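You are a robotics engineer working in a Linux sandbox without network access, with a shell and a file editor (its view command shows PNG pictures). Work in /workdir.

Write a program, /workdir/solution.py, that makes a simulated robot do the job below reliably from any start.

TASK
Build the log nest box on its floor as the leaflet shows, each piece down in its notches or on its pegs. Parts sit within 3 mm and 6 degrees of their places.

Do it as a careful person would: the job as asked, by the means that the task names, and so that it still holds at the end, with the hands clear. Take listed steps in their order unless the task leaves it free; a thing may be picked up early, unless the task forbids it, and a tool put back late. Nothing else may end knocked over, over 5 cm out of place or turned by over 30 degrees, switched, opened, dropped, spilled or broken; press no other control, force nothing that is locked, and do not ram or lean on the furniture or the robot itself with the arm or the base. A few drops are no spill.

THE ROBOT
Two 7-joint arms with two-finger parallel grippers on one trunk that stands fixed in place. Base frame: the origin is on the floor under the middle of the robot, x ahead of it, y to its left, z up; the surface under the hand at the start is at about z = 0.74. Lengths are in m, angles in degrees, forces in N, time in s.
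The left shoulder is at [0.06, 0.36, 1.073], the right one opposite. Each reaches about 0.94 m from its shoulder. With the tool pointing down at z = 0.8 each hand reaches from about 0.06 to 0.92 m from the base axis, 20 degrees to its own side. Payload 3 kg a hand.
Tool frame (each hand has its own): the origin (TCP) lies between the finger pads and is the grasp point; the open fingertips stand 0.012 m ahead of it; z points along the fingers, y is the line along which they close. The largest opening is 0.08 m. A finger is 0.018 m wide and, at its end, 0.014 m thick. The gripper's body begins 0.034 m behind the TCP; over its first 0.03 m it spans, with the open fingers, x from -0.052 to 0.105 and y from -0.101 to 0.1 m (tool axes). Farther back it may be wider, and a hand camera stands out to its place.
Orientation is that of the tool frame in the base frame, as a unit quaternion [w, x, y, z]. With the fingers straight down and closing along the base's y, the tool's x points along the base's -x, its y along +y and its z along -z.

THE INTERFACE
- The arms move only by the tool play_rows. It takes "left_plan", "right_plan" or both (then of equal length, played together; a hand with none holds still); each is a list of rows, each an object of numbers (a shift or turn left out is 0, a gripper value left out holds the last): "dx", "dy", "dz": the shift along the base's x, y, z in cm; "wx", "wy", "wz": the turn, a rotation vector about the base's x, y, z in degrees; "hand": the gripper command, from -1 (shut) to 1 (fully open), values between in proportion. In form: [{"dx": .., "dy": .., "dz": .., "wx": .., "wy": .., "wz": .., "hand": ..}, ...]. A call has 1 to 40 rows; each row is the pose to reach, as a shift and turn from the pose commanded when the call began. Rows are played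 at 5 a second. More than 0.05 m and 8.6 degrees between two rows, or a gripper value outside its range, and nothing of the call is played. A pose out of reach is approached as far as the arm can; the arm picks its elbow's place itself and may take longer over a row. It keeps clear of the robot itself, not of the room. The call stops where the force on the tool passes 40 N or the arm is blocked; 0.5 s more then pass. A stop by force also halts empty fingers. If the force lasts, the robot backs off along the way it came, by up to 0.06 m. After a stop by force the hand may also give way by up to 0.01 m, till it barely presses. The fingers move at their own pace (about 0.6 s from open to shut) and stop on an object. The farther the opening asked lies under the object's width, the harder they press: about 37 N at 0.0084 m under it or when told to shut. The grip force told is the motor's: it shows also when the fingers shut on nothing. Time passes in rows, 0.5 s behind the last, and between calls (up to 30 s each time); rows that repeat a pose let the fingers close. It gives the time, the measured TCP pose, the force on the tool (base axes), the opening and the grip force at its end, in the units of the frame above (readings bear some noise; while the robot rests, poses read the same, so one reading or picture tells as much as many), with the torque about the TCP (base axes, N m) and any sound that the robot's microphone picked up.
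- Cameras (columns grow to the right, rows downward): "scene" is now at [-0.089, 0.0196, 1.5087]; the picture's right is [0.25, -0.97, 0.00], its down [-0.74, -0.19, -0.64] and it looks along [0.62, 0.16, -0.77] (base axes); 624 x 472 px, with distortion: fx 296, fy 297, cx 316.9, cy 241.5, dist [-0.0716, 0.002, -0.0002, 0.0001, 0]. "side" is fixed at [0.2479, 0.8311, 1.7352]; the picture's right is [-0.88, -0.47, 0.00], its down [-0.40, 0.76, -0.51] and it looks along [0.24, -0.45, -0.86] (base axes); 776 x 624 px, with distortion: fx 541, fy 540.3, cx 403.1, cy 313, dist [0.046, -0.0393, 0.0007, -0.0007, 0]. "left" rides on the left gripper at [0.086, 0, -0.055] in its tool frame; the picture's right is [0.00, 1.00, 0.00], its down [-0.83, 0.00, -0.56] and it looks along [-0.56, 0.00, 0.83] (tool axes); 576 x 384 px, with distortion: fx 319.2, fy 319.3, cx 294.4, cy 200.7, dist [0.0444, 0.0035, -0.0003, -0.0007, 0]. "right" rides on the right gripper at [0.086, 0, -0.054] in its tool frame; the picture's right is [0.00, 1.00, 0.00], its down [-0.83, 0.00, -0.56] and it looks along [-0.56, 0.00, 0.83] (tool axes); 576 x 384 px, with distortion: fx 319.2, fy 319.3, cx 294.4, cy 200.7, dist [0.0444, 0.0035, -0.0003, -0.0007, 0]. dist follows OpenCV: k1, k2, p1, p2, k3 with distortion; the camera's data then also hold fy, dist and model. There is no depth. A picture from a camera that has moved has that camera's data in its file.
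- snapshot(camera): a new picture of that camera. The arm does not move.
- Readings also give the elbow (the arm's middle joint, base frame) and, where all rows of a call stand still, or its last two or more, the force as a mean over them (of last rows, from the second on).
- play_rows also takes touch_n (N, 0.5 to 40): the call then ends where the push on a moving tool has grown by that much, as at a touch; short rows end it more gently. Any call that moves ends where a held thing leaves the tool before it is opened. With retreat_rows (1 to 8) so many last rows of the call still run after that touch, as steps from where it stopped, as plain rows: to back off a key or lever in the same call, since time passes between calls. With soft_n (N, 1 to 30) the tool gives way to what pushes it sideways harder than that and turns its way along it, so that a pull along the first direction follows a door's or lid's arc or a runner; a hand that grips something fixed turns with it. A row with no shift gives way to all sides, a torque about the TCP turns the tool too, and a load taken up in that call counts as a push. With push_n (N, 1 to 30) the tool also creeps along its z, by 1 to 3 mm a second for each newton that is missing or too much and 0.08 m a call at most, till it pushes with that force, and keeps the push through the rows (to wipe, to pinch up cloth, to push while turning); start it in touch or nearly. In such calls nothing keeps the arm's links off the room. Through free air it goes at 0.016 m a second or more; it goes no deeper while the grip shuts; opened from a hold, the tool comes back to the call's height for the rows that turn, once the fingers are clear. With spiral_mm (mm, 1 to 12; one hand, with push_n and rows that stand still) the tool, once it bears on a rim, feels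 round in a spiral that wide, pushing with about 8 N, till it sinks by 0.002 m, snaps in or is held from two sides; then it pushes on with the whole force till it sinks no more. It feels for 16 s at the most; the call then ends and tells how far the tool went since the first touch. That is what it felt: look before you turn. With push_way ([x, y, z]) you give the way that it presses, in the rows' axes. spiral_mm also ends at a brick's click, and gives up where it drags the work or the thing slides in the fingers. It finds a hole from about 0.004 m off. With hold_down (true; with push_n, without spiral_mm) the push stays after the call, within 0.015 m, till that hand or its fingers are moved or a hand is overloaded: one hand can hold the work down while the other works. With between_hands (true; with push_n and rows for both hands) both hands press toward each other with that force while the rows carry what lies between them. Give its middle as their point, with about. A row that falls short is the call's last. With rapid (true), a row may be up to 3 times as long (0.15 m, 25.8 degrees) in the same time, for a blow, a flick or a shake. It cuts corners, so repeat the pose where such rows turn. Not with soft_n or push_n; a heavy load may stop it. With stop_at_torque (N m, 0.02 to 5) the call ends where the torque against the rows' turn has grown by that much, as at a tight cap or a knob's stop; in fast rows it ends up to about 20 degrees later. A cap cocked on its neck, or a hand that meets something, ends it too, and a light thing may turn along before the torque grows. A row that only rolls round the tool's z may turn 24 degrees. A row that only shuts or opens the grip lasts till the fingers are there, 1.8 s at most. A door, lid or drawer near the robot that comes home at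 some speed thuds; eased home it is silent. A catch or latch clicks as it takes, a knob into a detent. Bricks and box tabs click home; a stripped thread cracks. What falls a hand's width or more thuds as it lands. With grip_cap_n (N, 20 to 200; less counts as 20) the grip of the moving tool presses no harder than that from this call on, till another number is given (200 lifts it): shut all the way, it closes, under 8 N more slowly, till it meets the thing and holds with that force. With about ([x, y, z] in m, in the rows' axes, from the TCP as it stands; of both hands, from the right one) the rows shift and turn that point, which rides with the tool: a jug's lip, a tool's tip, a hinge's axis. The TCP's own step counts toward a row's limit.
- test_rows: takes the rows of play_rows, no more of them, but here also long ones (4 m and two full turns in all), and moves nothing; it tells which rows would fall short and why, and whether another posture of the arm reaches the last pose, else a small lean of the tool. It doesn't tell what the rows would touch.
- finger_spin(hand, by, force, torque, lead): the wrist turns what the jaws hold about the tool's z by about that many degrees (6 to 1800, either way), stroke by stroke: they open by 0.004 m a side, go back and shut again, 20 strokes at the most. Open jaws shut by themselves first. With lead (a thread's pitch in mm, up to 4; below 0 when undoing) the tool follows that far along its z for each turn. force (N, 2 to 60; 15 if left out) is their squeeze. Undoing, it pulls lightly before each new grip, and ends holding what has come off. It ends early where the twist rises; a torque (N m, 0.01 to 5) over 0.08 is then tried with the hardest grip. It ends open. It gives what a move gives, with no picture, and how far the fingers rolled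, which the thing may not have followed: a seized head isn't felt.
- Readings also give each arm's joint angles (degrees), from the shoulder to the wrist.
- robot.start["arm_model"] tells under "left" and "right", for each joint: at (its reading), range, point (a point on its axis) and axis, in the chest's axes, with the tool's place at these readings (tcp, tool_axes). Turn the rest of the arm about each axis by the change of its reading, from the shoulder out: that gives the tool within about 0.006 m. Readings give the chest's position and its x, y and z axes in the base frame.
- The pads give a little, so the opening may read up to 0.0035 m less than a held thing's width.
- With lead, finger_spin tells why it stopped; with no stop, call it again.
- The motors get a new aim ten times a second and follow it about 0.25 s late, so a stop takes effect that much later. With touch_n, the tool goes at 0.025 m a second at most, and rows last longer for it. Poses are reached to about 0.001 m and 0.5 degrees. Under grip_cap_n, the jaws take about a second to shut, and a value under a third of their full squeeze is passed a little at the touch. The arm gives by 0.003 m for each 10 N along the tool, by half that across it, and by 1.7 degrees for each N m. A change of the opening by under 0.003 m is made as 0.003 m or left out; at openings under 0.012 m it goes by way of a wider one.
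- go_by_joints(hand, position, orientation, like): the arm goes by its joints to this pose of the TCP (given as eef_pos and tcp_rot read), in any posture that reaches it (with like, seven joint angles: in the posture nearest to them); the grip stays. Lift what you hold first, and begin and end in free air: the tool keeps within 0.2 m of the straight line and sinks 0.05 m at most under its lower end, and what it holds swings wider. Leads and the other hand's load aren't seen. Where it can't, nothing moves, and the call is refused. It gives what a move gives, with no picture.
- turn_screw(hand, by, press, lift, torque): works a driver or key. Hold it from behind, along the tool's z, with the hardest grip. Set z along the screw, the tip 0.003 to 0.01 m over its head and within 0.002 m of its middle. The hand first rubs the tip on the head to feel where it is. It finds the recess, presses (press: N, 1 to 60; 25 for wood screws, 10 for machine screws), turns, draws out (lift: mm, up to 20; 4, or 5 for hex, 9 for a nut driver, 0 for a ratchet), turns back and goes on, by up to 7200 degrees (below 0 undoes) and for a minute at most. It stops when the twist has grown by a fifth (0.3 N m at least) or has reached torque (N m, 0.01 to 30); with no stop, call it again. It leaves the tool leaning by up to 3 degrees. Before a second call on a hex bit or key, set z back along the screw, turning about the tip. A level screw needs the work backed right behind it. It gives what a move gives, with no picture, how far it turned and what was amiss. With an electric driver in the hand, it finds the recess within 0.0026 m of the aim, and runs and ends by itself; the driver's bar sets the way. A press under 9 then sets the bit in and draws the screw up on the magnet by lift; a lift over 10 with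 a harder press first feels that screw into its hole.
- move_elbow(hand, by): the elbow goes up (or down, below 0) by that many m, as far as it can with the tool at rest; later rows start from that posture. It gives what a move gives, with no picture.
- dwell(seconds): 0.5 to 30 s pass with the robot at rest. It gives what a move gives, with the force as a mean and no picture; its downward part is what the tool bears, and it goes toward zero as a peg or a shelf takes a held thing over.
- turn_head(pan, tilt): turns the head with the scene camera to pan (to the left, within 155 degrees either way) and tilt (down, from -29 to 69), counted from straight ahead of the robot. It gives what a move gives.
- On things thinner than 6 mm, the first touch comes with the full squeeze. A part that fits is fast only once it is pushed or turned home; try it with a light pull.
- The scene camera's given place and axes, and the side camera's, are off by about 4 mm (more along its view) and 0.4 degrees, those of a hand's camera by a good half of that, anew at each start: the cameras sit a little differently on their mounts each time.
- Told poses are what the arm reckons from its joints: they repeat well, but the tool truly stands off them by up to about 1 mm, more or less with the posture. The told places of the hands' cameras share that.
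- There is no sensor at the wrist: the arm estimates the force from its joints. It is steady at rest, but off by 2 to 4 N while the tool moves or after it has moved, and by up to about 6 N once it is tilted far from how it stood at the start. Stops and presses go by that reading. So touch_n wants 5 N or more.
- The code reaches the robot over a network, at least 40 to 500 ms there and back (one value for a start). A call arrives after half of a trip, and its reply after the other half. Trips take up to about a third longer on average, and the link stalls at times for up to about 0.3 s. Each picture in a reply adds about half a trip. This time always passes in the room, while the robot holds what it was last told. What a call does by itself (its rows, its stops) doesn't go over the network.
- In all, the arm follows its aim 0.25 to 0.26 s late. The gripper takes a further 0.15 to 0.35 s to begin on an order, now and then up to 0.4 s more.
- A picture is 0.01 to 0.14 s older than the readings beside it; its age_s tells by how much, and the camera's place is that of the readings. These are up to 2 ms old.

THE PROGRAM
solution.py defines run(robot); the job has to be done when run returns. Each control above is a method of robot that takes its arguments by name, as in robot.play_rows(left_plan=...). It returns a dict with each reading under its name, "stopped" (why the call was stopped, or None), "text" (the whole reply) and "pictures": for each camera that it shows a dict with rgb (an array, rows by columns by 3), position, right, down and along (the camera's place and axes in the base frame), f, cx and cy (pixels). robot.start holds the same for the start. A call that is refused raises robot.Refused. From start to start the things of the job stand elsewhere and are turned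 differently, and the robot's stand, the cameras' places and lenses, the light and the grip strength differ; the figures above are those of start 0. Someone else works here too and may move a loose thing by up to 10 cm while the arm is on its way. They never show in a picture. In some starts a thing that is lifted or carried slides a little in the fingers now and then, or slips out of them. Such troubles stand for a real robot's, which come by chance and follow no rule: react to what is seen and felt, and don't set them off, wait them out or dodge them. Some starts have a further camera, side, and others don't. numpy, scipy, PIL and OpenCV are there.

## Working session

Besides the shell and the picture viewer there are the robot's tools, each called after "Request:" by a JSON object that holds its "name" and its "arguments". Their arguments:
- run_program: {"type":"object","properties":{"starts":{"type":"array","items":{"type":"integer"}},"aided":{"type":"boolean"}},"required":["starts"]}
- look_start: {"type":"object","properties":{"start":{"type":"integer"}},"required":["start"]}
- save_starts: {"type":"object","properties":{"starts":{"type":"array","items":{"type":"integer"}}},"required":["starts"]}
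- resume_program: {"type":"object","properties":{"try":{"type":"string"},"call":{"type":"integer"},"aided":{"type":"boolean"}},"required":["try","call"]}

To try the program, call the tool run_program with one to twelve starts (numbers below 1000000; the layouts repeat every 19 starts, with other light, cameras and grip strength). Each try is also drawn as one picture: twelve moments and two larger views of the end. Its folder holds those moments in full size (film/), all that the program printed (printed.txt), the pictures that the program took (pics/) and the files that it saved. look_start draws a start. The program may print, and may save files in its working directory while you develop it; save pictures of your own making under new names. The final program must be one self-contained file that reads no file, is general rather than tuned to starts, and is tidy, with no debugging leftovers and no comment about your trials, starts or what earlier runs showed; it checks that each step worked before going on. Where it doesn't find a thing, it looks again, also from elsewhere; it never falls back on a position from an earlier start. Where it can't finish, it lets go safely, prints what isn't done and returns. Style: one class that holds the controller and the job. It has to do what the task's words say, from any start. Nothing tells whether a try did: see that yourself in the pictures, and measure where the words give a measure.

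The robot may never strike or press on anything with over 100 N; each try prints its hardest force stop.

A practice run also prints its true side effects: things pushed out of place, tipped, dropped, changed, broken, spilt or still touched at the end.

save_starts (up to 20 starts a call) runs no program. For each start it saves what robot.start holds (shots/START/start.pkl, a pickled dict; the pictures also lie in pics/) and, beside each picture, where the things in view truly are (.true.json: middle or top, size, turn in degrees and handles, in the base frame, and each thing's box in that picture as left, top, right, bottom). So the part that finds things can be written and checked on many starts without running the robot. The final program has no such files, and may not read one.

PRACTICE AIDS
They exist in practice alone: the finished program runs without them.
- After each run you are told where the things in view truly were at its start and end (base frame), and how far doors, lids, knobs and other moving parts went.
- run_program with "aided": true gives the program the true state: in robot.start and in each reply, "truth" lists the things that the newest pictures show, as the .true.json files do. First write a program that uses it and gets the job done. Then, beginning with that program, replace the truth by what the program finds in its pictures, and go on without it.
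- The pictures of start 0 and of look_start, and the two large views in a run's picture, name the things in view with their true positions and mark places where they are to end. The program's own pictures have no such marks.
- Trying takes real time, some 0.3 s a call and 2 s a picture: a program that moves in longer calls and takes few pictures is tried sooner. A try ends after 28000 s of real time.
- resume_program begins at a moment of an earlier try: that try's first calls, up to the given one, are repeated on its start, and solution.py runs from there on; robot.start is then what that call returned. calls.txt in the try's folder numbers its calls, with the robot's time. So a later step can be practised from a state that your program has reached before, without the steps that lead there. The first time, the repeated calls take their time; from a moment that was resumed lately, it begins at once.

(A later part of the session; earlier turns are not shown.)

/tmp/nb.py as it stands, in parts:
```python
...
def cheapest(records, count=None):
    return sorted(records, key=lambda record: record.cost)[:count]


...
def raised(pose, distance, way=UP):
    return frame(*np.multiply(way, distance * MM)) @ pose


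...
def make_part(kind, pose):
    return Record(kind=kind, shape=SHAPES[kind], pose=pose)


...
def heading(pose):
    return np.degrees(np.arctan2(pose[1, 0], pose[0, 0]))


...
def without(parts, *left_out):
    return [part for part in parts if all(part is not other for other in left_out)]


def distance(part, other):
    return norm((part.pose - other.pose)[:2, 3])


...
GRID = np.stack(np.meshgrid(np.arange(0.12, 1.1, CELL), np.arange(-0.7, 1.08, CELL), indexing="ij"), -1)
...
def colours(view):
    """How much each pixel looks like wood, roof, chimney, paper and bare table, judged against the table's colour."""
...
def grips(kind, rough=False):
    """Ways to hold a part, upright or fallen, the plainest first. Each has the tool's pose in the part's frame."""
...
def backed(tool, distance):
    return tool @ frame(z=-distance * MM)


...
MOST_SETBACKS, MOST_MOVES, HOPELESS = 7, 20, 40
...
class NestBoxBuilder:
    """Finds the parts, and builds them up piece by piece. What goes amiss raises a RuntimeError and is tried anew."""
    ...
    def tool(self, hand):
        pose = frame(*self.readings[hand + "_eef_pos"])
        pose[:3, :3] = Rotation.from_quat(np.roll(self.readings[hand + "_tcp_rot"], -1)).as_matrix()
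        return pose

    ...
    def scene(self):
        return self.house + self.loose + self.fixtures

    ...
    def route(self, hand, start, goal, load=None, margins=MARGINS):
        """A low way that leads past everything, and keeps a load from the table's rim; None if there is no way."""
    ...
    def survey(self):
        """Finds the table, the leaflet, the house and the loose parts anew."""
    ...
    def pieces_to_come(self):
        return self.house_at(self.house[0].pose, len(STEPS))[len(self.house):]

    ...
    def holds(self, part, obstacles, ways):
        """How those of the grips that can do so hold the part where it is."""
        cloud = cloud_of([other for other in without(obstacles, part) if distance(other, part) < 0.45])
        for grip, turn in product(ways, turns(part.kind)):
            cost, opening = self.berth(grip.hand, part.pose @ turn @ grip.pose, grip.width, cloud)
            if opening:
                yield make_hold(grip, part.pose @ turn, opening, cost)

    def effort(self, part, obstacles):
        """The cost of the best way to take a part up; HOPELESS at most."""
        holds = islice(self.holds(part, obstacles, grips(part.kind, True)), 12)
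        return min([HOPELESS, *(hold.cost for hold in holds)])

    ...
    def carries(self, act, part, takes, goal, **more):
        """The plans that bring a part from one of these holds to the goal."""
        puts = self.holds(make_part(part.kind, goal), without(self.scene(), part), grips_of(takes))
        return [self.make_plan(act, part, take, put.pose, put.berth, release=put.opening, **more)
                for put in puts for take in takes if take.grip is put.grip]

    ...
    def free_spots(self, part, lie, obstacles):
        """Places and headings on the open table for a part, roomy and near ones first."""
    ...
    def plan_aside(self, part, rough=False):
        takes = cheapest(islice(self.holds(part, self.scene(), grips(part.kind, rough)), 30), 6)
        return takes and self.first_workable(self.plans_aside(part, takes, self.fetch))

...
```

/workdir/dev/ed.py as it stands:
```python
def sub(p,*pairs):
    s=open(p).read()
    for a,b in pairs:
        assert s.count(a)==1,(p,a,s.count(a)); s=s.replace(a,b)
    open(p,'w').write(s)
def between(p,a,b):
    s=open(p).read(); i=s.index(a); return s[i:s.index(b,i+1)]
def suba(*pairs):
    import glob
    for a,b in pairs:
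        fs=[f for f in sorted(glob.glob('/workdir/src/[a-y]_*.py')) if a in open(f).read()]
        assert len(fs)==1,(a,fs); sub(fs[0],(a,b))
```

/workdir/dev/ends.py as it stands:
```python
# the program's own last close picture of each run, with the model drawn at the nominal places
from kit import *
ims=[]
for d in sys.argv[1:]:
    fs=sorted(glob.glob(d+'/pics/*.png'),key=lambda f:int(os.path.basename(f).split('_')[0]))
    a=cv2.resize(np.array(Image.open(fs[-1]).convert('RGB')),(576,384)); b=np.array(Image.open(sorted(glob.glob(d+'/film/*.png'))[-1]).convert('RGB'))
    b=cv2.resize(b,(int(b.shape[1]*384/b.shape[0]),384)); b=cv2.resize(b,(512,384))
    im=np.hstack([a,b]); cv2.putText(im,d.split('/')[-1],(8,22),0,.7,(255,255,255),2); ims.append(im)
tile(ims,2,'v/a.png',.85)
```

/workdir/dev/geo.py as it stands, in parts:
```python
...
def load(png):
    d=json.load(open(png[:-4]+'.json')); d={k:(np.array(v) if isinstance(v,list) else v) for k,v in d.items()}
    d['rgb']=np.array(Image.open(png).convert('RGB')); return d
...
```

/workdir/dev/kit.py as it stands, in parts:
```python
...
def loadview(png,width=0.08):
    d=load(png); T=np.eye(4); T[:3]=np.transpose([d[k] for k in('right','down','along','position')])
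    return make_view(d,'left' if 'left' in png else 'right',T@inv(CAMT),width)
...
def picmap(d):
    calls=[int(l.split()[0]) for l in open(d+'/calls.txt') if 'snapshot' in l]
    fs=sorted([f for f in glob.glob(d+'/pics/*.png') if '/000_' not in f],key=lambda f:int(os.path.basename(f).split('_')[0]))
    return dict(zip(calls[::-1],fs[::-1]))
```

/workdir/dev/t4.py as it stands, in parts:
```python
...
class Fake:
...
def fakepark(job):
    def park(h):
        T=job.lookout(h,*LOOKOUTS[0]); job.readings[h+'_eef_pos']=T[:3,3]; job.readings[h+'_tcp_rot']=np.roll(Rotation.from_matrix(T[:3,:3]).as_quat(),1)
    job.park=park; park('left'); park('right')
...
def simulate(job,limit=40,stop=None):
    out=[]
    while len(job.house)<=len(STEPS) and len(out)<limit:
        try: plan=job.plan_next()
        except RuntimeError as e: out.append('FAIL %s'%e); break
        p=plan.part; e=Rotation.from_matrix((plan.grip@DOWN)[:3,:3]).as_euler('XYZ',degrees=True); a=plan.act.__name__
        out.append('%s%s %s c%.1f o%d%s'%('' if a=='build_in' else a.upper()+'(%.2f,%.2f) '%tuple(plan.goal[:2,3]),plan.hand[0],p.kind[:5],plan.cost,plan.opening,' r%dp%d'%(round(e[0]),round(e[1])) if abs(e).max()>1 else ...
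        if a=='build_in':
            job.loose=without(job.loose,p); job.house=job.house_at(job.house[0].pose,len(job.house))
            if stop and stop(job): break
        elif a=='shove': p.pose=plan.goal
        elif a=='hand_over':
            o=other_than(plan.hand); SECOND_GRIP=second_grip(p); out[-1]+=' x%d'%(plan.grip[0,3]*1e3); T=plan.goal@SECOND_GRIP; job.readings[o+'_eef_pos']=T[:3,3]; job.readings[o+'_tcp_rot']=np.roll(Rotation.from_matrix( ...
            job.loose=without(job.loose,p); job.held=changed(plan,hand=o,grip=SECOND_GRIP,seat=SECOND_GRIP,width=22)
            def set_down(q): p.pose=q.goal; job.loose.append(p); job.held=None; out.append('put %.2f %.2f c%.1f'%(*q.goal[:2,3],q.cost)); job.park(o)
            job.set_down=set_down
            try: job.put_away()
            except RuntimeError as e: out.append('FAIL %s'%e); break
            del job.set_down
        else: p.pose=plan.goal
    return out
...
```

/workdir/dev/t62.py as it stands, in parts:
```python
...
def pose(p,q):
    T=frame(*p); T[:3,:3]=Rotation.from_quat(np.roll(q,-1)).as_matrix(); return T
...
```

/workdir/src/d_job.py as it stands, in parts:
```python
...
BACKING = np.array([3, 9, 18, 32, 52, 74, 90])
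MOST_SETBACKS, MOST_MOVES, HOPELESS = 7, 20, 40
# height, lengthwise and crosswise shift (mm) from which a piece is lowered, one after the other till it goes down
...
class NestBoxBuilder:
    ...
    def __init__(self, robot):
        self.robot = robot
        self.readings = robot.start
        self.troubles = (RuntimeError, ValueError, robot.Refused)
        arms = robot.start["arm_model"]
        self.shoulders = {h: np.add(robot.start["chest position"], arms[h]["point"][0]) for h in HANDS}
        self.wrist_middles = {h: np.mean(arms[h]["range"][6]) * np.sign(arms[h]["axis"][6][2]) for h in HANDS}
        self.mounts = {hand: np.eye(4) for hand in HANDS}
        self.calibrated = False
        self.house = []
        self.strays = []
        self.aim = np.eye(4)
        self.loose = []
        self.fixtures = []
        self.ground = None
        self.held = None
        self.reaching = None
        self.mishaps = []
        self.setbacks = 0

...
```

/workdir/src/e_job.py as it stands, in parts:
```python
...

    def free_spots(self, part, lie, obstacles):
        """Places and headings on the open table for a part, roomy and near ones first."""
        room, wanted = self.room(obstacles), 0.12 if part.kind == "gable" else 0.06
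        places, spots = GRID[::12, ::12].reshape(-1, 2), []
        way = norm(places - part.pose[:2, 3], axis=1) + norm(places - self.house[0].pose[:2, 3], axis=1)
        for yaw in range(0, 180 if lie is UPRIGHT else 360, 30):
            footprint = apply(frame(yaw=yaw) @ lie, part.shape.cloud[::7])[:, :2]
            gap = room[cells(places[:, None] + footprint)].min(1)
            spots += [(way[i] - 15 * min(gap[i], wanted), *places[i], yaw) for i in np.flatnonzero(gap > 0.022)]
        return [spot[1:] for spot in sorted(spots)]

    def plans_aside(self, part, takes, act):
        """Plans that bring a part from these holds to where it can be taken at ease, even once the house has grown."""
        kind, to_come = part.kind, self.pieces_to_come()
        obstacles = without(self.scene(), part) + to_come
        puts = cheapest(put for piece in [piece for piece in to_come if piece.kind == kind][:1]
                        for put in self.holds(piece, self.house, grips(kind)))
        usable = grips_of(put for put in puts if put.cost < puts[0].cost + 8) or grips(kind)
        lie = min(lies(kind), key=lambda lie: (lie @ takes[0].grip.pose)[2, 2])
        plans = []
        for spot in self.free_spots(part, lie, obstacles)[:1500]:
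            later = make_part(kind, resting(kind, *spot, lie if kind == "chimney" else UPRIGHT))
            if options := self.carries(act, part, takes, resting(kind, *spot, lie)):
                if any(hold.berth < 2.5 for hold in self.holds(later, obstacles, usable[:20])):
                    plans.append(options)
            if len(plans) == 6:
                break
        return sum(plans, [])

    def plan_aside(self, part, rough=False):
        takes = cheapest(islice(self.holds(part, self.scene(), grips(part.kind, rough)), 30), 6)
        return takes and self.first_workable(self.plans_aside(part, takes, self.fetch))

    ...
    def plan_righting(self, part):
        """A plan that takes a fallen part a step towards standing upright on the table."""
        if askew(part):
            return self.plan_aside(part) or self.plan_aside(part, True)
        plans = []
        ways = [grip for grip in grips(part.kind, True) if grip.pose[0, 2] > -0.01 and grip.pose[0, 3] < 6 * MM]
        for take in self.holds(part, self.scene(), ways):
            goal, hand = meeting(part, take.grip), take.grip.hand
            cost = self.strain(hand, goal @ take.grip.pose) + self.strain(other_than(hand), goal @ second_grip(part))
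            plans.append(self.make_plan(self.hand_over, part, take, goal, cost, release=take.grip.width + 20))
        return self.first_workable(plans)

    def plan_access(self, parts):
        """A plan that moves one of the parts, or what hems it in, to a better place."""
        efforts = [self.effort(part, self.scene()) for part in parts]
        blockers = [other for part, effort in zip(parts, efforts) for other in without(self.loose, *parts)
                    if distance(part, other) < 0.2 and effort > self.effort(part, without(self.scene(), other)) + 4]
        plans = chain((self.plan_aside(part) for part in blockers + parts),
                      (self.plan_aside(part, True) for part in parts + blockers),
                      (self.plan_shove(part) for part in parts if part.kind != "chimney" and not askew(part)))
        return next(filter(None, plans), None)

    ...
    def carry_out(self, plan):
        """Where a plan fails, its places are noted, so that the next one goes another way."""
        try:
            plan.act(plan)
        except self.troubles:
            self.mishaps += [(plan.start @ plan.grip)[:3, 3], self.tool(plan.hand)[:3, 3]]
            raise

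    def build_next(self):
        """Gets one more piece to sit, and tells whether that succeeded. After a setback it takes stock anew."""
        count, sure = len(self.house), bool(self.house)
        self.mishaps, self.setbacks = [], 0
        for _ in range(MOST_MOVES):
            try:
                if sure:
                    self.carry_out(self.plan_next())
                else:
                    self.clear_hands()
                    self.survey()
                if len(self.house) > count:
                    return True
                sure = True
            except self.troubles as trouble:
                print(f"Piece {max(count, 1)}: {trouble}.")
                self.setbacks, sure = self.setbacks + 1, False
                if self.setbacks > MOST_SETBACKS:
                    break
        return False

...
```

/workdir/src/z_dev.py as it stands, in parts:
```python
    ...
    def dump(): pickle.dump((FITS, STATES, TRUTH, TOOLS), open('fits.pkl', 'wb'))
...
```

```bash
cd /workdir && cat > dev/t65.py <<'EOF'
# offline: survey from a hook-free run's first pictures (cached), then the planner with a fake robot
from t4 import *
np.set_printoptions(precision=3,suppress=True,linewidth=200)
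def first_survey(d):
    f='/tmp/fs_%s.pkl'%d[5:]; job=NestBoxBuilder(Fake(int(d.split('start')[1])%19))
    if not os.path.exists(f):
        PM=picmap(d); ks=sorted(PM)
        def seen(keys):
            V=[loadview(PM[k]) for k in keys]
            for v in V: v.colours=colours(v); v.pose=v.told@job.mounts[v.hand]
            return V
        job.overview=lambda:seen(ks[:14]); q=[ks[14:16],ks[16:18]]; job.close_views=lambda *a:seen(q.pop(0)) if q else []
        job.survey(); pickle.dump(([(p.kind,p.pose) for p in job.scene()],job.ground,job.mounts),open(f,'wb'))
    P,job.ground,job.mounts=pickle.load(open(f,'rb')); P=[make_part(*p) for p in P]; job.house,job.loose,job.fixtures=P[:1],P[1:-1],P[-1:]
    fakepark(job); return job
if __name__=='__main__':
    for d in sys.argv[1:]:
        job=first_survey(d); t=time.time(); r=simulate(job,32); print(d,len(r),'; '.join(r),'%.0fs'%(time.time()-t),flush=True)
EOF
(timeout 500 python dev/t65.py runs/067_start207 > /tmp/o2.txt 2>&1) & sleep 1; cd /workdir; timeout 500 python dev/t65.py runs/067_start208; wait; cat /tmp/o2.txt
```

```text
runs/067_start208 32 l long  c7.4 o38; l long  c8.2 o32; l short c6.6 o38; r short c6.6 o38; FETCH(0.79,0.62) l roof c5.0 o30; l long  c7.7 o32; l long  c8.0 o32; l short c8.3 o38; r short c7.5 o38; l long  c7.0 o38; l long  c8.1 o32; l short c8.5 o38; FETCH(0.70,-0.00) r ridge c3.9 o38; FETCH(0.70,-0.00) r ridge c2.4 o38; FETCH(0.70,-0.00) r ridge c2.4 o38; FETCH(0.70,-0.00) r ridge c2.4 o38; FETCH(0.70,-0.00) r ridge c2.4 o38; FETCH(0.70,-0.00) r ridge c2.4 o38; FETCH(0.70,-0.00) r ridge c2.4 o38; FETCH(0.70,-0.00) r ridge c2.4 o38; FETCH(0.70,-0.00) r ridge c2.4 o38; FETCH(0.70,-0.00) r ridge c2.4 o38; FETCH(0.70,-0.00) r ridge c2.4 o38; FETCH(0.70,-0.00) r ridge c2.4 o38; FETCH(0.70,-0.00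) r ridge c2.4 o38; FETCH(0.70,-0.00) r ridge c2.4 o38; FETCH(0.70,-0.00) r ridge c2.4 o38; FETCH(0.70,-0.00) r ridge c2.4 o38; FETCH(0.70,-0.00) r ridge c2.4 o38; FETCH(0.70,-0.00) r ridge c2.4 o38; FETCH(0.70,-0.00) r ridge c2.4 o38; FETCH(0.70,-0.00) r ridge c2.4 o38 59s
runs/067_start207 20 l long  c7.1 o38; l long  c6.9 o38; r short c7.1 o38; l short c7.3 o38; l long  c7.2 o38; l long  c7.4 o38; r short c7.7 o38; l short c7.9 o32; l long  c7.6 o38; l long  c7.7 o32; l short c7.0 o38; r short c13.9 o38 r0p-22; l long  c6.8 o38; l long  c8.7 o38; r gable c8.7 o27; r gable c6.7 o38; r ridge c7.6 o38; l roof c6.4 o30; r roof c12.6 o30 r0p-22; r chimn c6.8 o36 32s
```

```bash
cd /workdir && cat > dev/t66.py <<'EOF'
from t65 import *
job=first_survey('runs/067_start208'); simulate(job,12)
def why():
    piece=job.pieces_to_come()[0]; grown=job.house+[piece]+job.fixtures
    print('next',piece.kind,'leaflet',job.fixtures[0].pose[:3,3],heading(job.fixtures[0].pose))
    for p in job.loose:
        print(' ',p.kind,p.pose[:2,3],'%.0f'%heading(p.pose),'d %.2f'%distance(p,job.house[0]),'effort scene %.1f grown %.1f bare %.1f'%(job.effort(p,job.scene()),job.effort(p,grown),job.effort(p,job.fixtures)))
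    p=[p for p in job.loose if p.kind=='short log'][0]
    takes=list(job.holds(p,job.scene(),grips(p.kind))); P=cheapest(job.carries(job.build_in,p,takes,piece.pose,up=piece.pose[:3,2]))
    print('takes',[(t.grip.hand[0],round(t.cost,1)) for t in cheapest(takes)][:8],'plans',[(q.hand[0],round(q.cost,1)) for q in P[:8]])
    for q in P[:4]:
        L=backed(q.start@q.grip,90); print('   there',bool(job.route(q.hand,job.tool(q.hand),L)),'across',bool(job.route(q.hand,L,raised(q.goal@q.grip,70,q.up),q)))
    print('aside',bool(job.plan_aside(p)),'without ridge %.1f'%job.effort(p,[o for o in job.scene() if o.kind!='ridge']))
why(); print(simulate(job,1)); why()
EOF
timeout 500 python dev/t66.py
```

```text
next short log leaflet [0.848 0.096 0.74 ] 0.0
  chimney [ 0.507 -0.326] 0 d 0.52 effort scene 0.9 grown 0.7 bare 0.7
  long log [0.741 0.435] 90 d 0.30 effort scene 1.4 grown 1.4 bare 1.4
  ridge [ 0.757 -0.043] 85 d 0.30 effort scene 2.7 grown 2.5 bare 2.5
  gable [ 0.524 -0.168] 38 d 0.36 effort scene 0.8 grown 0.8 bare 0.8
  gable [ 0.732 -0.266] 122 d 0.48 effort scene 1.2 grown 1.2 bare 1.2
  long log [0.872 0.445] 94 d 0.40 effort scene 17.9 grown 17.4 bare 17.4
  roof [0.597 0.705] 33 d 0.52 effort scene 0.8 grown 0.8 bare 0.8
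  short log [ 0.81  -0.062] 94 d 0.35 effort scene 40.0 grown 19.7 bare 19.7
  roof [0.792 0.62 ] 0 d 0.48 effort scene 2.1 grown 2.0 bare 2.0
takes [] plans []
aside False without ridge 26.6
['FETCH(0.70,-0.00) r ridge c3.9 o38']
next short log leaflet [0.848 0.096 0.74 ] 0.0
  chimney [ 0.507 -0.326] 0 d 0.52 effort scene 0.9 grown 0.7 bare 0.7
  long log [0.741 0.435] 90 d 0.30 effort scene 1.4 grown 1.4 bare 1.4
  ridge [ 0.696 -0.004] 60 d 0.23 effort scene 1.2 grown 1.2 bare 1.1
  gable [ 0.524 -0.168] 38 d 0.36 effort scene 0.8 grown 0.8 bare 0.8
  gable [ 0.732 -0.266] 122 d 0.48 effort scene 1.2 grown 1.2 bare 1.2
  long log [0.872 0.445] 94 d 0.40 effort scene 17.9 grown 17.4 bare 17.4
  roof [0.597 0.705] 33 d 0.52 effort scene 0.8 grown 0.8 bare 0.8
  short log [ 0.81  -0.062] 94 d 0.35 effort scene 40.0 grown 19.7 bare 19.7
  roof [0.792 0.62 ] 0 d 0.48 effort scene 2.1 grown 2.0 bare 2.0
takes [] plans []
aside False without ridge 26.6
```

```bash
cd /workdir && cat > /tmp/e5.py <<'EOF'
import sys; sys.path.insert(0,'dev')
from ed import *
suba(
('''    def free_spots(self, part, lie, obstacles):
        """Places and headings on the open table for a part, roomy and near ones first."""
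        room, wanted = self.room(obstacles), 0.12 if part.kind == "gable" else 0.06
        places, spots = GRID[::12, ::12].reshape(-1, 2), []
''','''    def free_spots(self, part, lie, obstacles, hindered):
        """Places and headings on the open table for a part, roomy and near ones first.

        They keep away from the parts that it hinders, and from the places that have just been cleared.
        """
        room, wanted = self.room(obstacles), 0.12 if part.kind == "gable" else 0.06
        places, spots = GRID[::12, ::12].reshape(-1, 2), []
        for pose, radius in [(other.pose, HAND_ROOM) for other in hindered] + [(pose, 0.06) for pose in self.cleared]:
            places = places[norm(places - pose[:2, 3], axis=1) > radius]
'''),
('def plans_aside(self, part, takes, act):','def plans_aside(self, part, takes, act, hindered=()):'),
('self.free_spots(part, lie, obstacles)[:1500]','self.free_spots(part, lie, obstacles, hindered)[:1500]'),
('def plan_aside(self, part, rough=False):','def plan_aside(self, part, hindered=(), rough=False):'),
('self.plans_aside(part, takes, self.fetch))','self.plans_aside(part, takes, self.fetch, hindered))'),
('return self.plan_aside(part) or self.plan_aside(part, True)','return self.plan_aside(part) or self.plan_aside(part, rough=True)'),
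('''        blockers = [other for part, effort in zip(parts, efforts) for other in without(self.loose, *parts)
                    if distance(part, other) < 0.2 and effort > self.effort(part, without(self.scene(), other)) + 4]
        plans = chain((self.plan_aside(part) for part in blockers + parts),
                      (self.plan_aside(part, True) for part in parts + blockers),
''','''        own = [(part, []) for part in parts]
        blockers = [(other, [part]) for part, effort in zip(parts, efforts) for other in without(self.loose, *parts)
                    if distance(part, other) < HAND_ROOM
                    and effort > self.effort(part, without(self.scene(), other)) + 4]
        plans = chain((self.plan_aside(*move) for move in blockers + own),
                      (self.plan_aside(*move, rough=True) for move in own + blockers),
'''),
('''        self.mishaps = []
''','''        self.cleared = []
        self.mishaps = []
'''),
('''        self.mishaps, self.setbacks = [], 0
''','''        self.cleared, self.mishaps, self.setbacks = [], [], 0
'''),
('''        try:
            plan.act(plan)
''','''        self.cleared.append(plan.start)
        try:
            plan.act(plan)
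'''),
('''        """Where a plan fails, its places are noted, so that the next one goes another way."""
''','''        """Notes where the part lay and where the plan failed, so that the next plan does not do the same again."""
'''),
('''MOST_SETBACKS, MOST_MOVES''','''# how far from a part another can still be in the way of the hand that takes it
HAND_ROOM = 0.2
MOST_SETBACKS, MOST_MOVES'''),
)
sub('dev/t4.py',('''        if a=='build_in':
''','''        job.cleared=[] if a=='build_in' else job.cleared+[plan.start]
        if a=='build_in':
'''))
EOF
python /tmp/e5.py && awk 'length>120{print FILENAME": "FNR}' src/[a-y]_*.py; grep -n "plan_aside(" src/[a-y]_*.py | cut -c1-150; ls dev/*.py | tr '\n' ' '; grep -l "rng" dev/t*.py; timeout 300 python dev/t65.py runs/067_start208
```

```text
src/e_job.py:247:    def plan_aside(self, part, hindered=(), rough=False):
src/e_job.py:278:            return self.plan_aside(part) or self.plan_aside(part, rough=True)
src/e_job.py:294:        plans = chain((self.plan_aside(*move) for move in blockers + own),
src/e_job.py:295:                      (self.plan_aside(*move, rough=True) for move in own + blockers),
src/e_job.py:323:            if plan := self.plan_aside(part) or self.plan_access([part]):
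dev/base.py dev/cal.py dev/crop.py dev/drift.py dev/ed.py dev/ends.py dev/fit1.py dev/fit2.py dev/fit3.py dev/fit4.py dev/geo.py dev/kit.py dev/mc.py dev/measure_tail.py dev/moved.py dev/ov.py dev/peek.py dev/shapefit.py dev/sheet.py dev/slides.py dev/sumlog.py dev/surv.py dev/t1.py dev/t10.py dev/t11.py dev/t12.py dev/t13.py dev/t14.py dev/t15.py dev/t16.py dev/t17.py dev/t18.py dev/t19.py dev/t2.py dev/t20.py dev/t21.py dev/t22.py dev/t23.py dev/t24.py dev/t25.py dev/t26.py dev/t27.py dev/t28.py dev/t29.py dev/t3.py dev/t30.py dev/t31.py dev/t32.py dev/t33.py dev/t34.py dev/t35.py dev/t36.py dev/t37.py dev/t38.py dev/t39.py dev/t4.py dev/t40.py dev/t41.py dev/t42.py dev/t43.py dev/t44.py dev/t45.py dev/t46.py dev/t47.py dev/t48.py dev/t49.py dev/t5.py dev/t50.py dev/t51.py dev/t52.py dev/t53.py dev/t54.py dev/t55.py dev/t56.py dev/t57.py dev/t58.py dev/t59.py dev/t6.py dev/t60.py dev/t61.py dev/t62.py dev/t63.py dev/t64.py dev/t65.py dev/t66.py dev/t7.py dev/t8.py dev/t9.py dev/tl.py dev/tr.py dev/t13.py
dev/t15.py
dev/t30.py
dev/t31.py
dev/t5.py
dev/t6.py
dev/t8.py
runs/067_start208 24 l long  c7.4 o38; l long  c8.2 o32; l short c6.6 o38; r short c6.6 o38; FETCH(0.79,0.62) l roof c5.0 o30; l long  c7.7 o32; l long  c8.0 o32; l short c8.3 o38; r short c7.5 o38; l long  c7.0 o38; l long  c8.1 o32; l short c8.5 o38; FETCH(0.60,-0.03) r ridge c3.7 o38; FETCH(0.74,-0.12) l short c28.7 o27 r20p-12; r short c8.0 o38; l long  c7.4 o38; FETCH(0.77,0.40) l long  c19.0 o32 r12p0; l long  c7.0 o38; l gable c6.9 o38; r gable c6.6 o38; l ridge c6.1 o38; l roof c6.0 o30; l roof c7.2 o30; r chimn c7.2 o36 29s
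```

```bash
cd /workdir && ls && diff <(cat src/[a-y]_*.py) final_066.py; cmp solution.py final_066.py && echo same
```

```text
alltrue.txt
cand_063.py
cand_066.py
dev
exp
final_056.py
final_066.py
pics
runs
shots
solution.py
src
src_056
src_063
src_064
src_066
src_old1
src_old2
src_old3
src_old4
src_old5
src_old6
src_old7
src_old8
src_old9
start0
v
845,846d844
< # how far from a part another can still be in the way of the hand that takes it
< HAND_ROOM = 0.2
889d886
<         self.cleared = []
1302,1306c1299,1300
<     def free_spots(self, part, lie, obstacles, hindered):
<         """Places and headings on the open table for a part, roomy and near ones first.
< 
<         They keep away from the parts that it hinders, and from the places that have just been cleared.
<         """
---
>     def free_spots(self, part, lie, obstacles):
>         """Places and headings on the open table for a part, roomy and near ones first."""
1309,1310d1302
<         for pose, radius in [(other.pose, HAND_ROOM) for other in hindered] + [(pose, 0.06) for pose in self.cleared]:
<             places = places[norm(places - pose[:2, 3], axis=1) > radius]
1318c1310
<     def plans_aside(self, part, takes, act, hindered=()):
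---
>     def plans_aside(self, part, takes, act):
1327c1319
<         for spot in self.free_spots(part, lie, obstacles, hindered)[:1500]:
---
>         for spot in self.free_spots(part, lie, obstacles)[:1500]:
1336c1328
<     def plan_aside(self, part, hindered=(), rough=False):
---
>     def plan_aside(self, part, rough=False):
1338c1330
<         return takes and self.first_workable(self.plans_aside(part, takes, self.fetch, hindered))
---
>         return takes and self.first_workable(self.plans_aside(part, takes, self.fetch))
1367c1359
<             return self.plan_aside(part) or self.plan_aside(part, rough=True)
---
>             return self.plan_aside(part) or self.plan_aside(part, True)
1379,1384c1371,1374
<         own = [(part, []) for part in parts]
<         blockers = [(other, [part]) for part, effort in zip(parts, efforts) for other in without(self.loose, *parts)
<                     if distance(part, other) < HAND_ROOM
<                     and effort > self.effort(part, without(self.scene(), other)) + 4]
<         plans = chain((self.plan_aside(*move) for move in blockers + own),
<                       (self.plan_aside(*move, rough=True) for move in own + blockers),
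---
>         blockers = [other for part, effort in zip(parts, efforts) for other in without(self.loose, *parts)
>                     if distance(part, other) < 0.2 and effort > self.effort(part, without(self.scene(), other)) + 4]
>         plans = chain((self.plan_aside(part) for part in blockers + parts),
>                       (self.plan_aside(part, True) for part in parts + blockers),
1650,1651c1640
<         """Notes where the part lay and where the plan failed, so that the next plan does not do the same again."""
<         self.cleared.append(plan.start)
---
>         """Where a plan fails, its places are noted, so that the next one goes another way."""
1661c1650
<         self.cleared, self.mishaps, self.setbacks = [], [], 0
---
>         self.mishaps, self.setbacks = [], 0
same
```

```bash
cd /workdir && python dev/ends.py runs/067_* ; ls runs | tail -20
```

```text
066_start192
066_start193
066_start194
066_start195
066_start196
066_start197
066_start198
066_start199
067_start200
067_start201
067_start202
067_start203
067_start204
067_start205
067_start206
067_start207
067_start208
067_start4321
067_start65432
067_start987654
```

View /workdir/v/a.png

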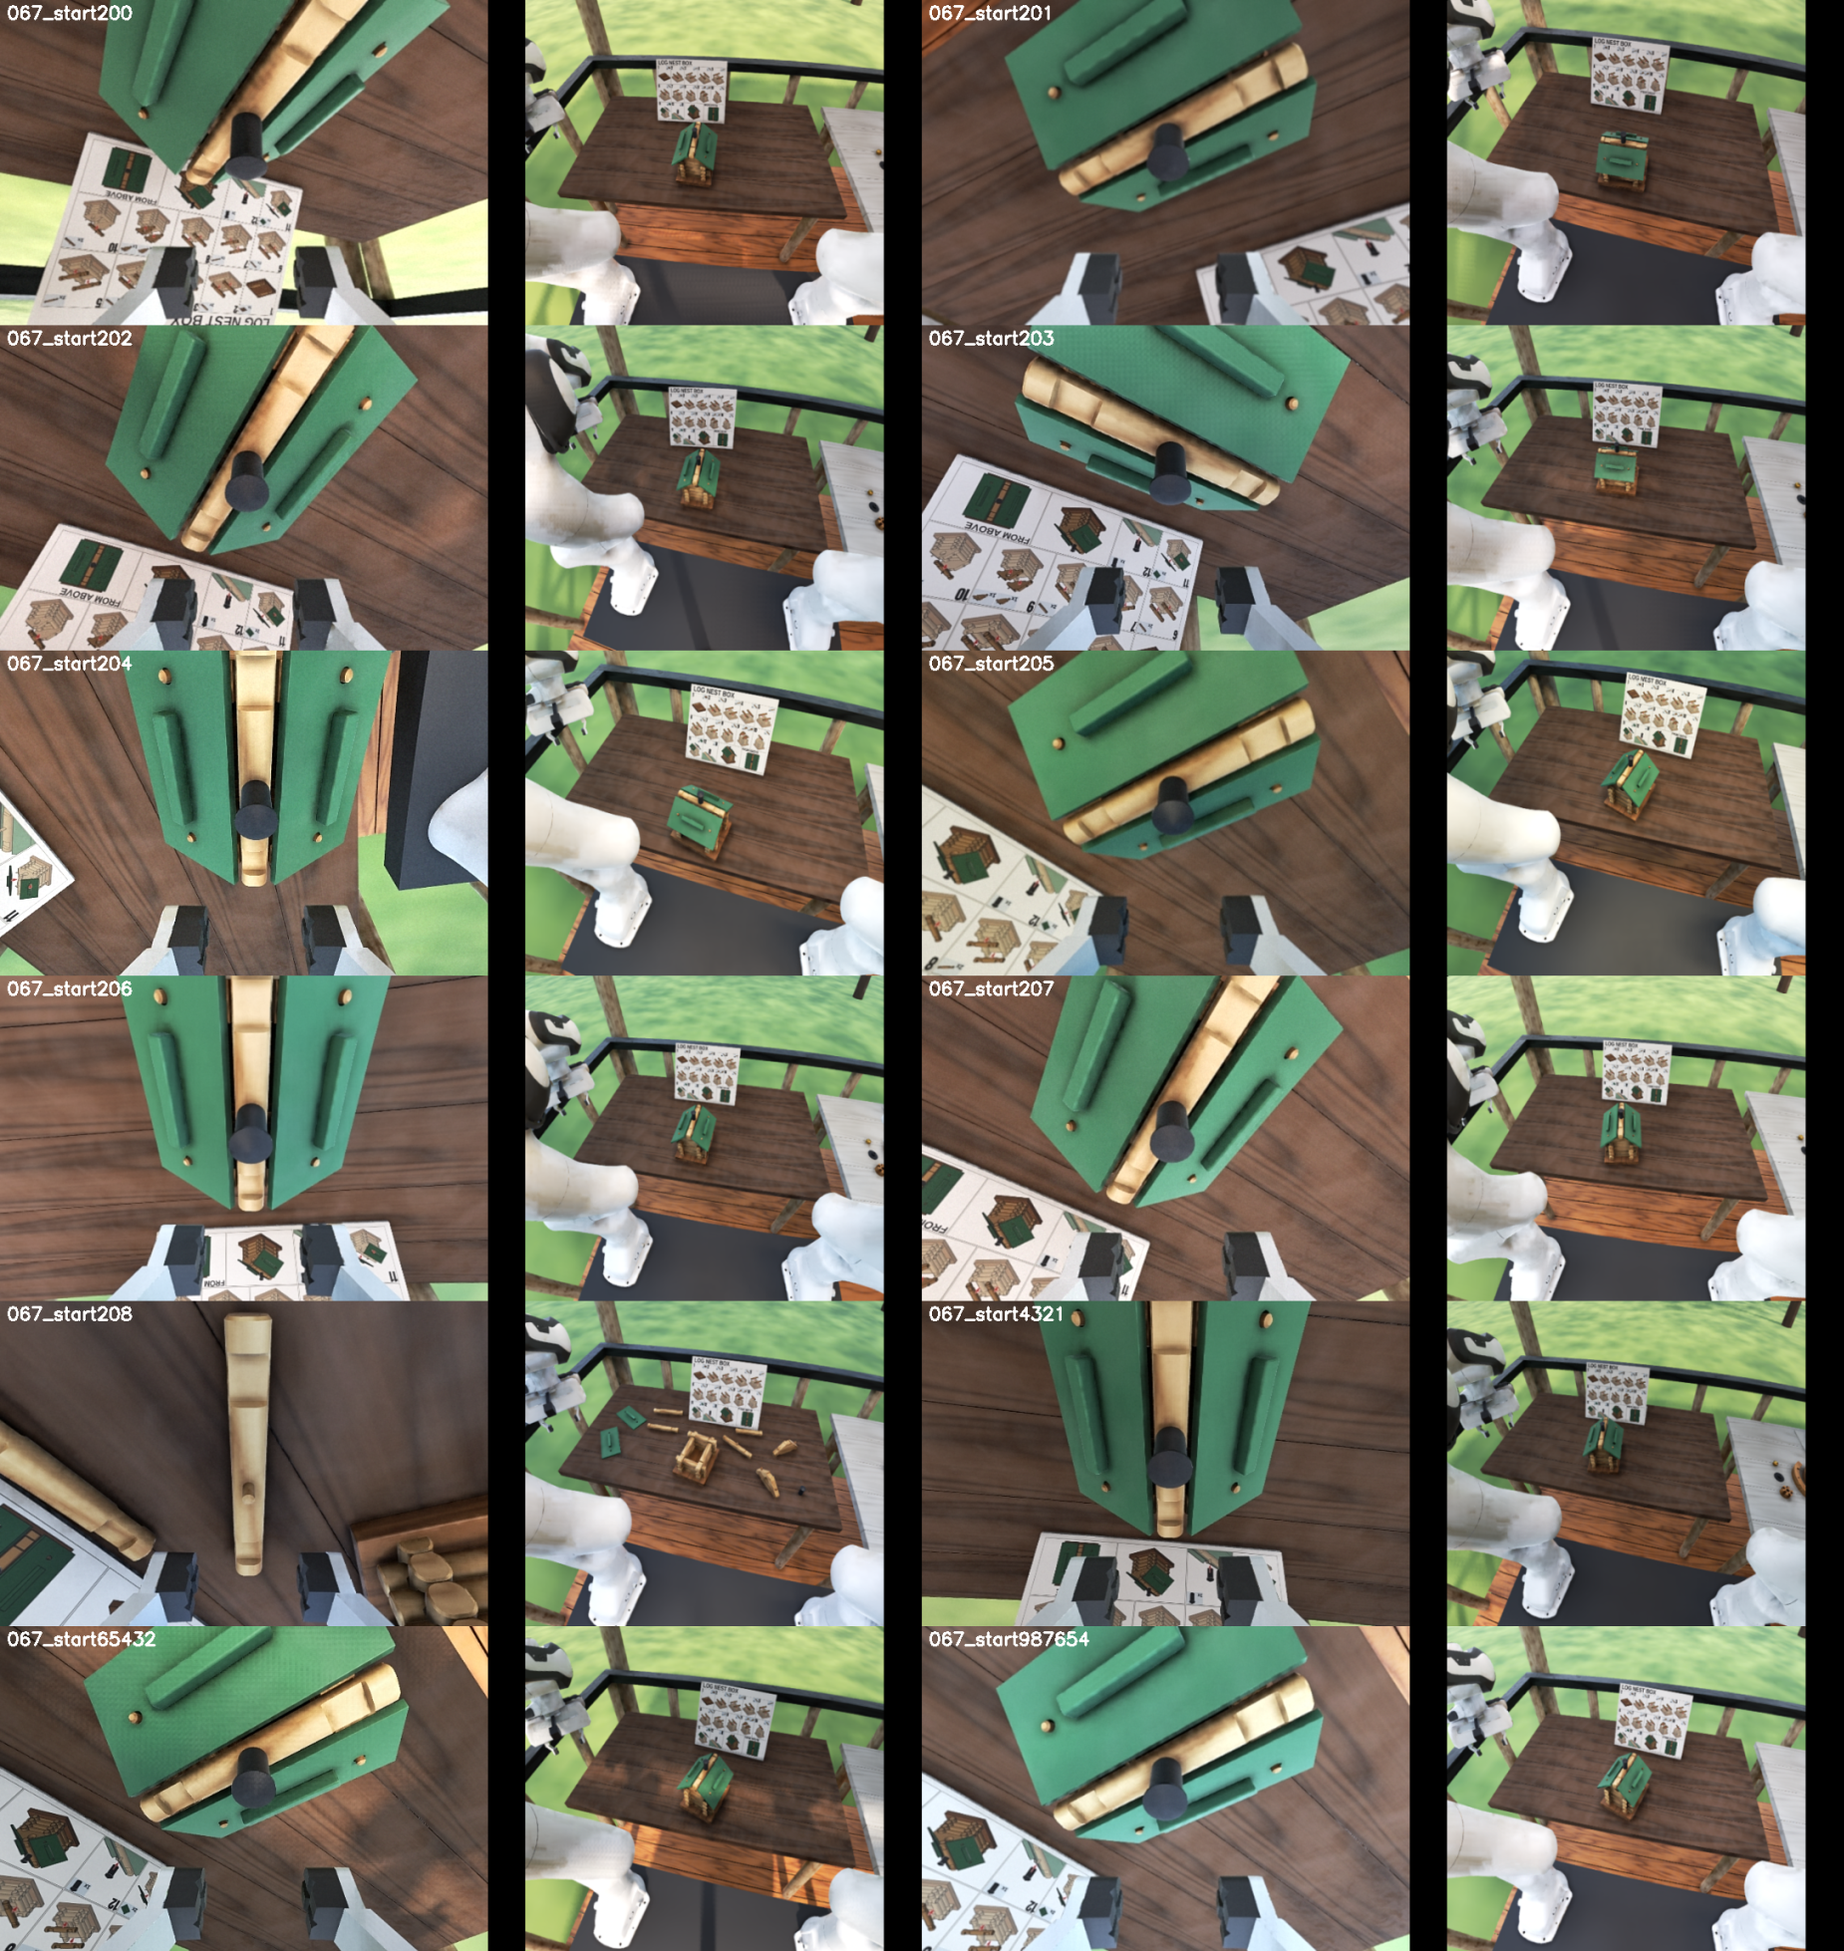

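```bash
cd /workdir && (timeout 500 python dev/t63.py runs/054_start14[1-9] runs/054_start150 > /tmp/a.txt 2>&1 & timeout 500 python dev/t63.py runs/054_start15[12] runs/055_start15[3-9] > /tmp/b.txt 2>&1 ; wait); cut -c1-200 /tmp/a.txt | tail -30; cut -c1-200 /tmp/b.txt | tail -30
```

```text
141 22   over goal [0, 0, 0, 0, 0, 0, 0, 0, 0, 1, 0, 0, 0, 0, 1, 0, 0, 0, 0, 6, 3, 0] 26s
142 20   over goal [0, 0, 0, 0, 0, 0, 0, 0, 0, 0, 0, 0, 0, 0, 0, 0, 0, 6, 3, 0] 27s
143 20   over goal [0, 0, 0, 0, 0, 0, 0, 0, 0, 0, 0, 0, 0, 2, 0, 4, 0, 0, 6, 0] 30s
144 20   over goal [0, 0, 0, 0, 0, 0, 0, 0, 0, 0, 3, 0, 0, 0, 0, 4, 0, 0, 9, 0] 28s
145 21   over goal [0, 0, 0, 0, 0, 0, 0, 0, 0, 0, 0, 0, 0, 6, 0, 0, 0, 0, 6, 0, 0] 34s
146 22   over goal [0, 0, 0, 0, 0, 0, 0, 0, 0, 0, 0, 0, 0, 2, 0, 0, 4, 0, 9, 10, 6, 0] 35s
147 20   over goal [0, 0, 0, 0, 0, 1, 0, 0, 0, 0, 0, 0, 14, 0, 0, 1, 0, 0, 10, 0] 32s
148 21   over goal [0, 0, 0, 0, 0, 0, 0, 0, 0, 0, 0, 2, 0, 0, 2, 0, 4, 0, 3, 9, 0] 37s
149 20   over goal [0, 0, 0, 0, 0, 0, 0, 0, 0, 0, 0, 0, 0, 0, 0, 0, 0, 0, 6, 0] 34s
150 20 ro m18  over goal [0, 0, 0, 0, 0, 0, 0, 0, 0, 0, 0, 0, 0, 0, 0, 0, 0, 9, 6, 0] 33s
151 25   over goal [0, 0, 0, 0, 2, 0, 0, 0, 0, 0, 0, 0, 0, 2, 6, 0, 0, 3, 0, 0, 4, 0, 0, 6, 0] 36s
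152 21   over goal [0, 0, 0, 0, 2, 0, 0, 0, 0, 0, 0, 0, 0, 0, 0, 0, 0, 0, 6, 0, 0] 29s
153 21   over goal [0, 0, 0, 0, 0, 0, 0, 0, 0, 0, 0, 0, 0, 0, 0, 4, 2, 0, 0, 6, 0] 35s
154 22   over goal [0, 0, 0, 0, 0, 0, 0, 0, 0, 0, 0, 2, 0, 0, 2, 0, 4, 9, 0, 0, 6, 0] 31s
155 21   over goal [0, 0, 0, 0, 0, 3, 0, 0, 0, 0, 0, 0, 0, 0, 0, 0, 4, 0, 0, 3, 0] 32s
156 20   over goal [0, 0, 0, 0, 0, 0, 0, 0, 0, 0, 0, 0, 0, 0, 0, 0, 0, 6, 3, 0] 32s
157 21   over goal [0, 0, 0, 0, 0, 0, 0, 0, 0, 0, 0, 0, 0, 1, 0, 0, 0, 0, 0, 6, 0] 31s
158 21   over goal [0, 0, 0, 0, 9, 0, 0, 0, 0, 0, 0, 0, 0, 0, 0, 0, 0, 0, 6, 0, 0] 32s
159 21   over goal [0, 0, 0, 0, 0, 1, 0, 0, 0, 1, 0, 0, 0, 1, 0, 0, 4, 0, 0, 10, 0] 34s
```

```bash
cd /workdir && cat src/[a-y]_*.py > solution.py && cp solution.py cand_068.py && rm -rf src_068 && cp -r src src_068 && python -c "import ast;ast.parse(open('solution.py').read())" && wc solution.py && awk 'length>120' solution.py | wc -l
```

```text
 1697 10718 85847 solution.py
0
```

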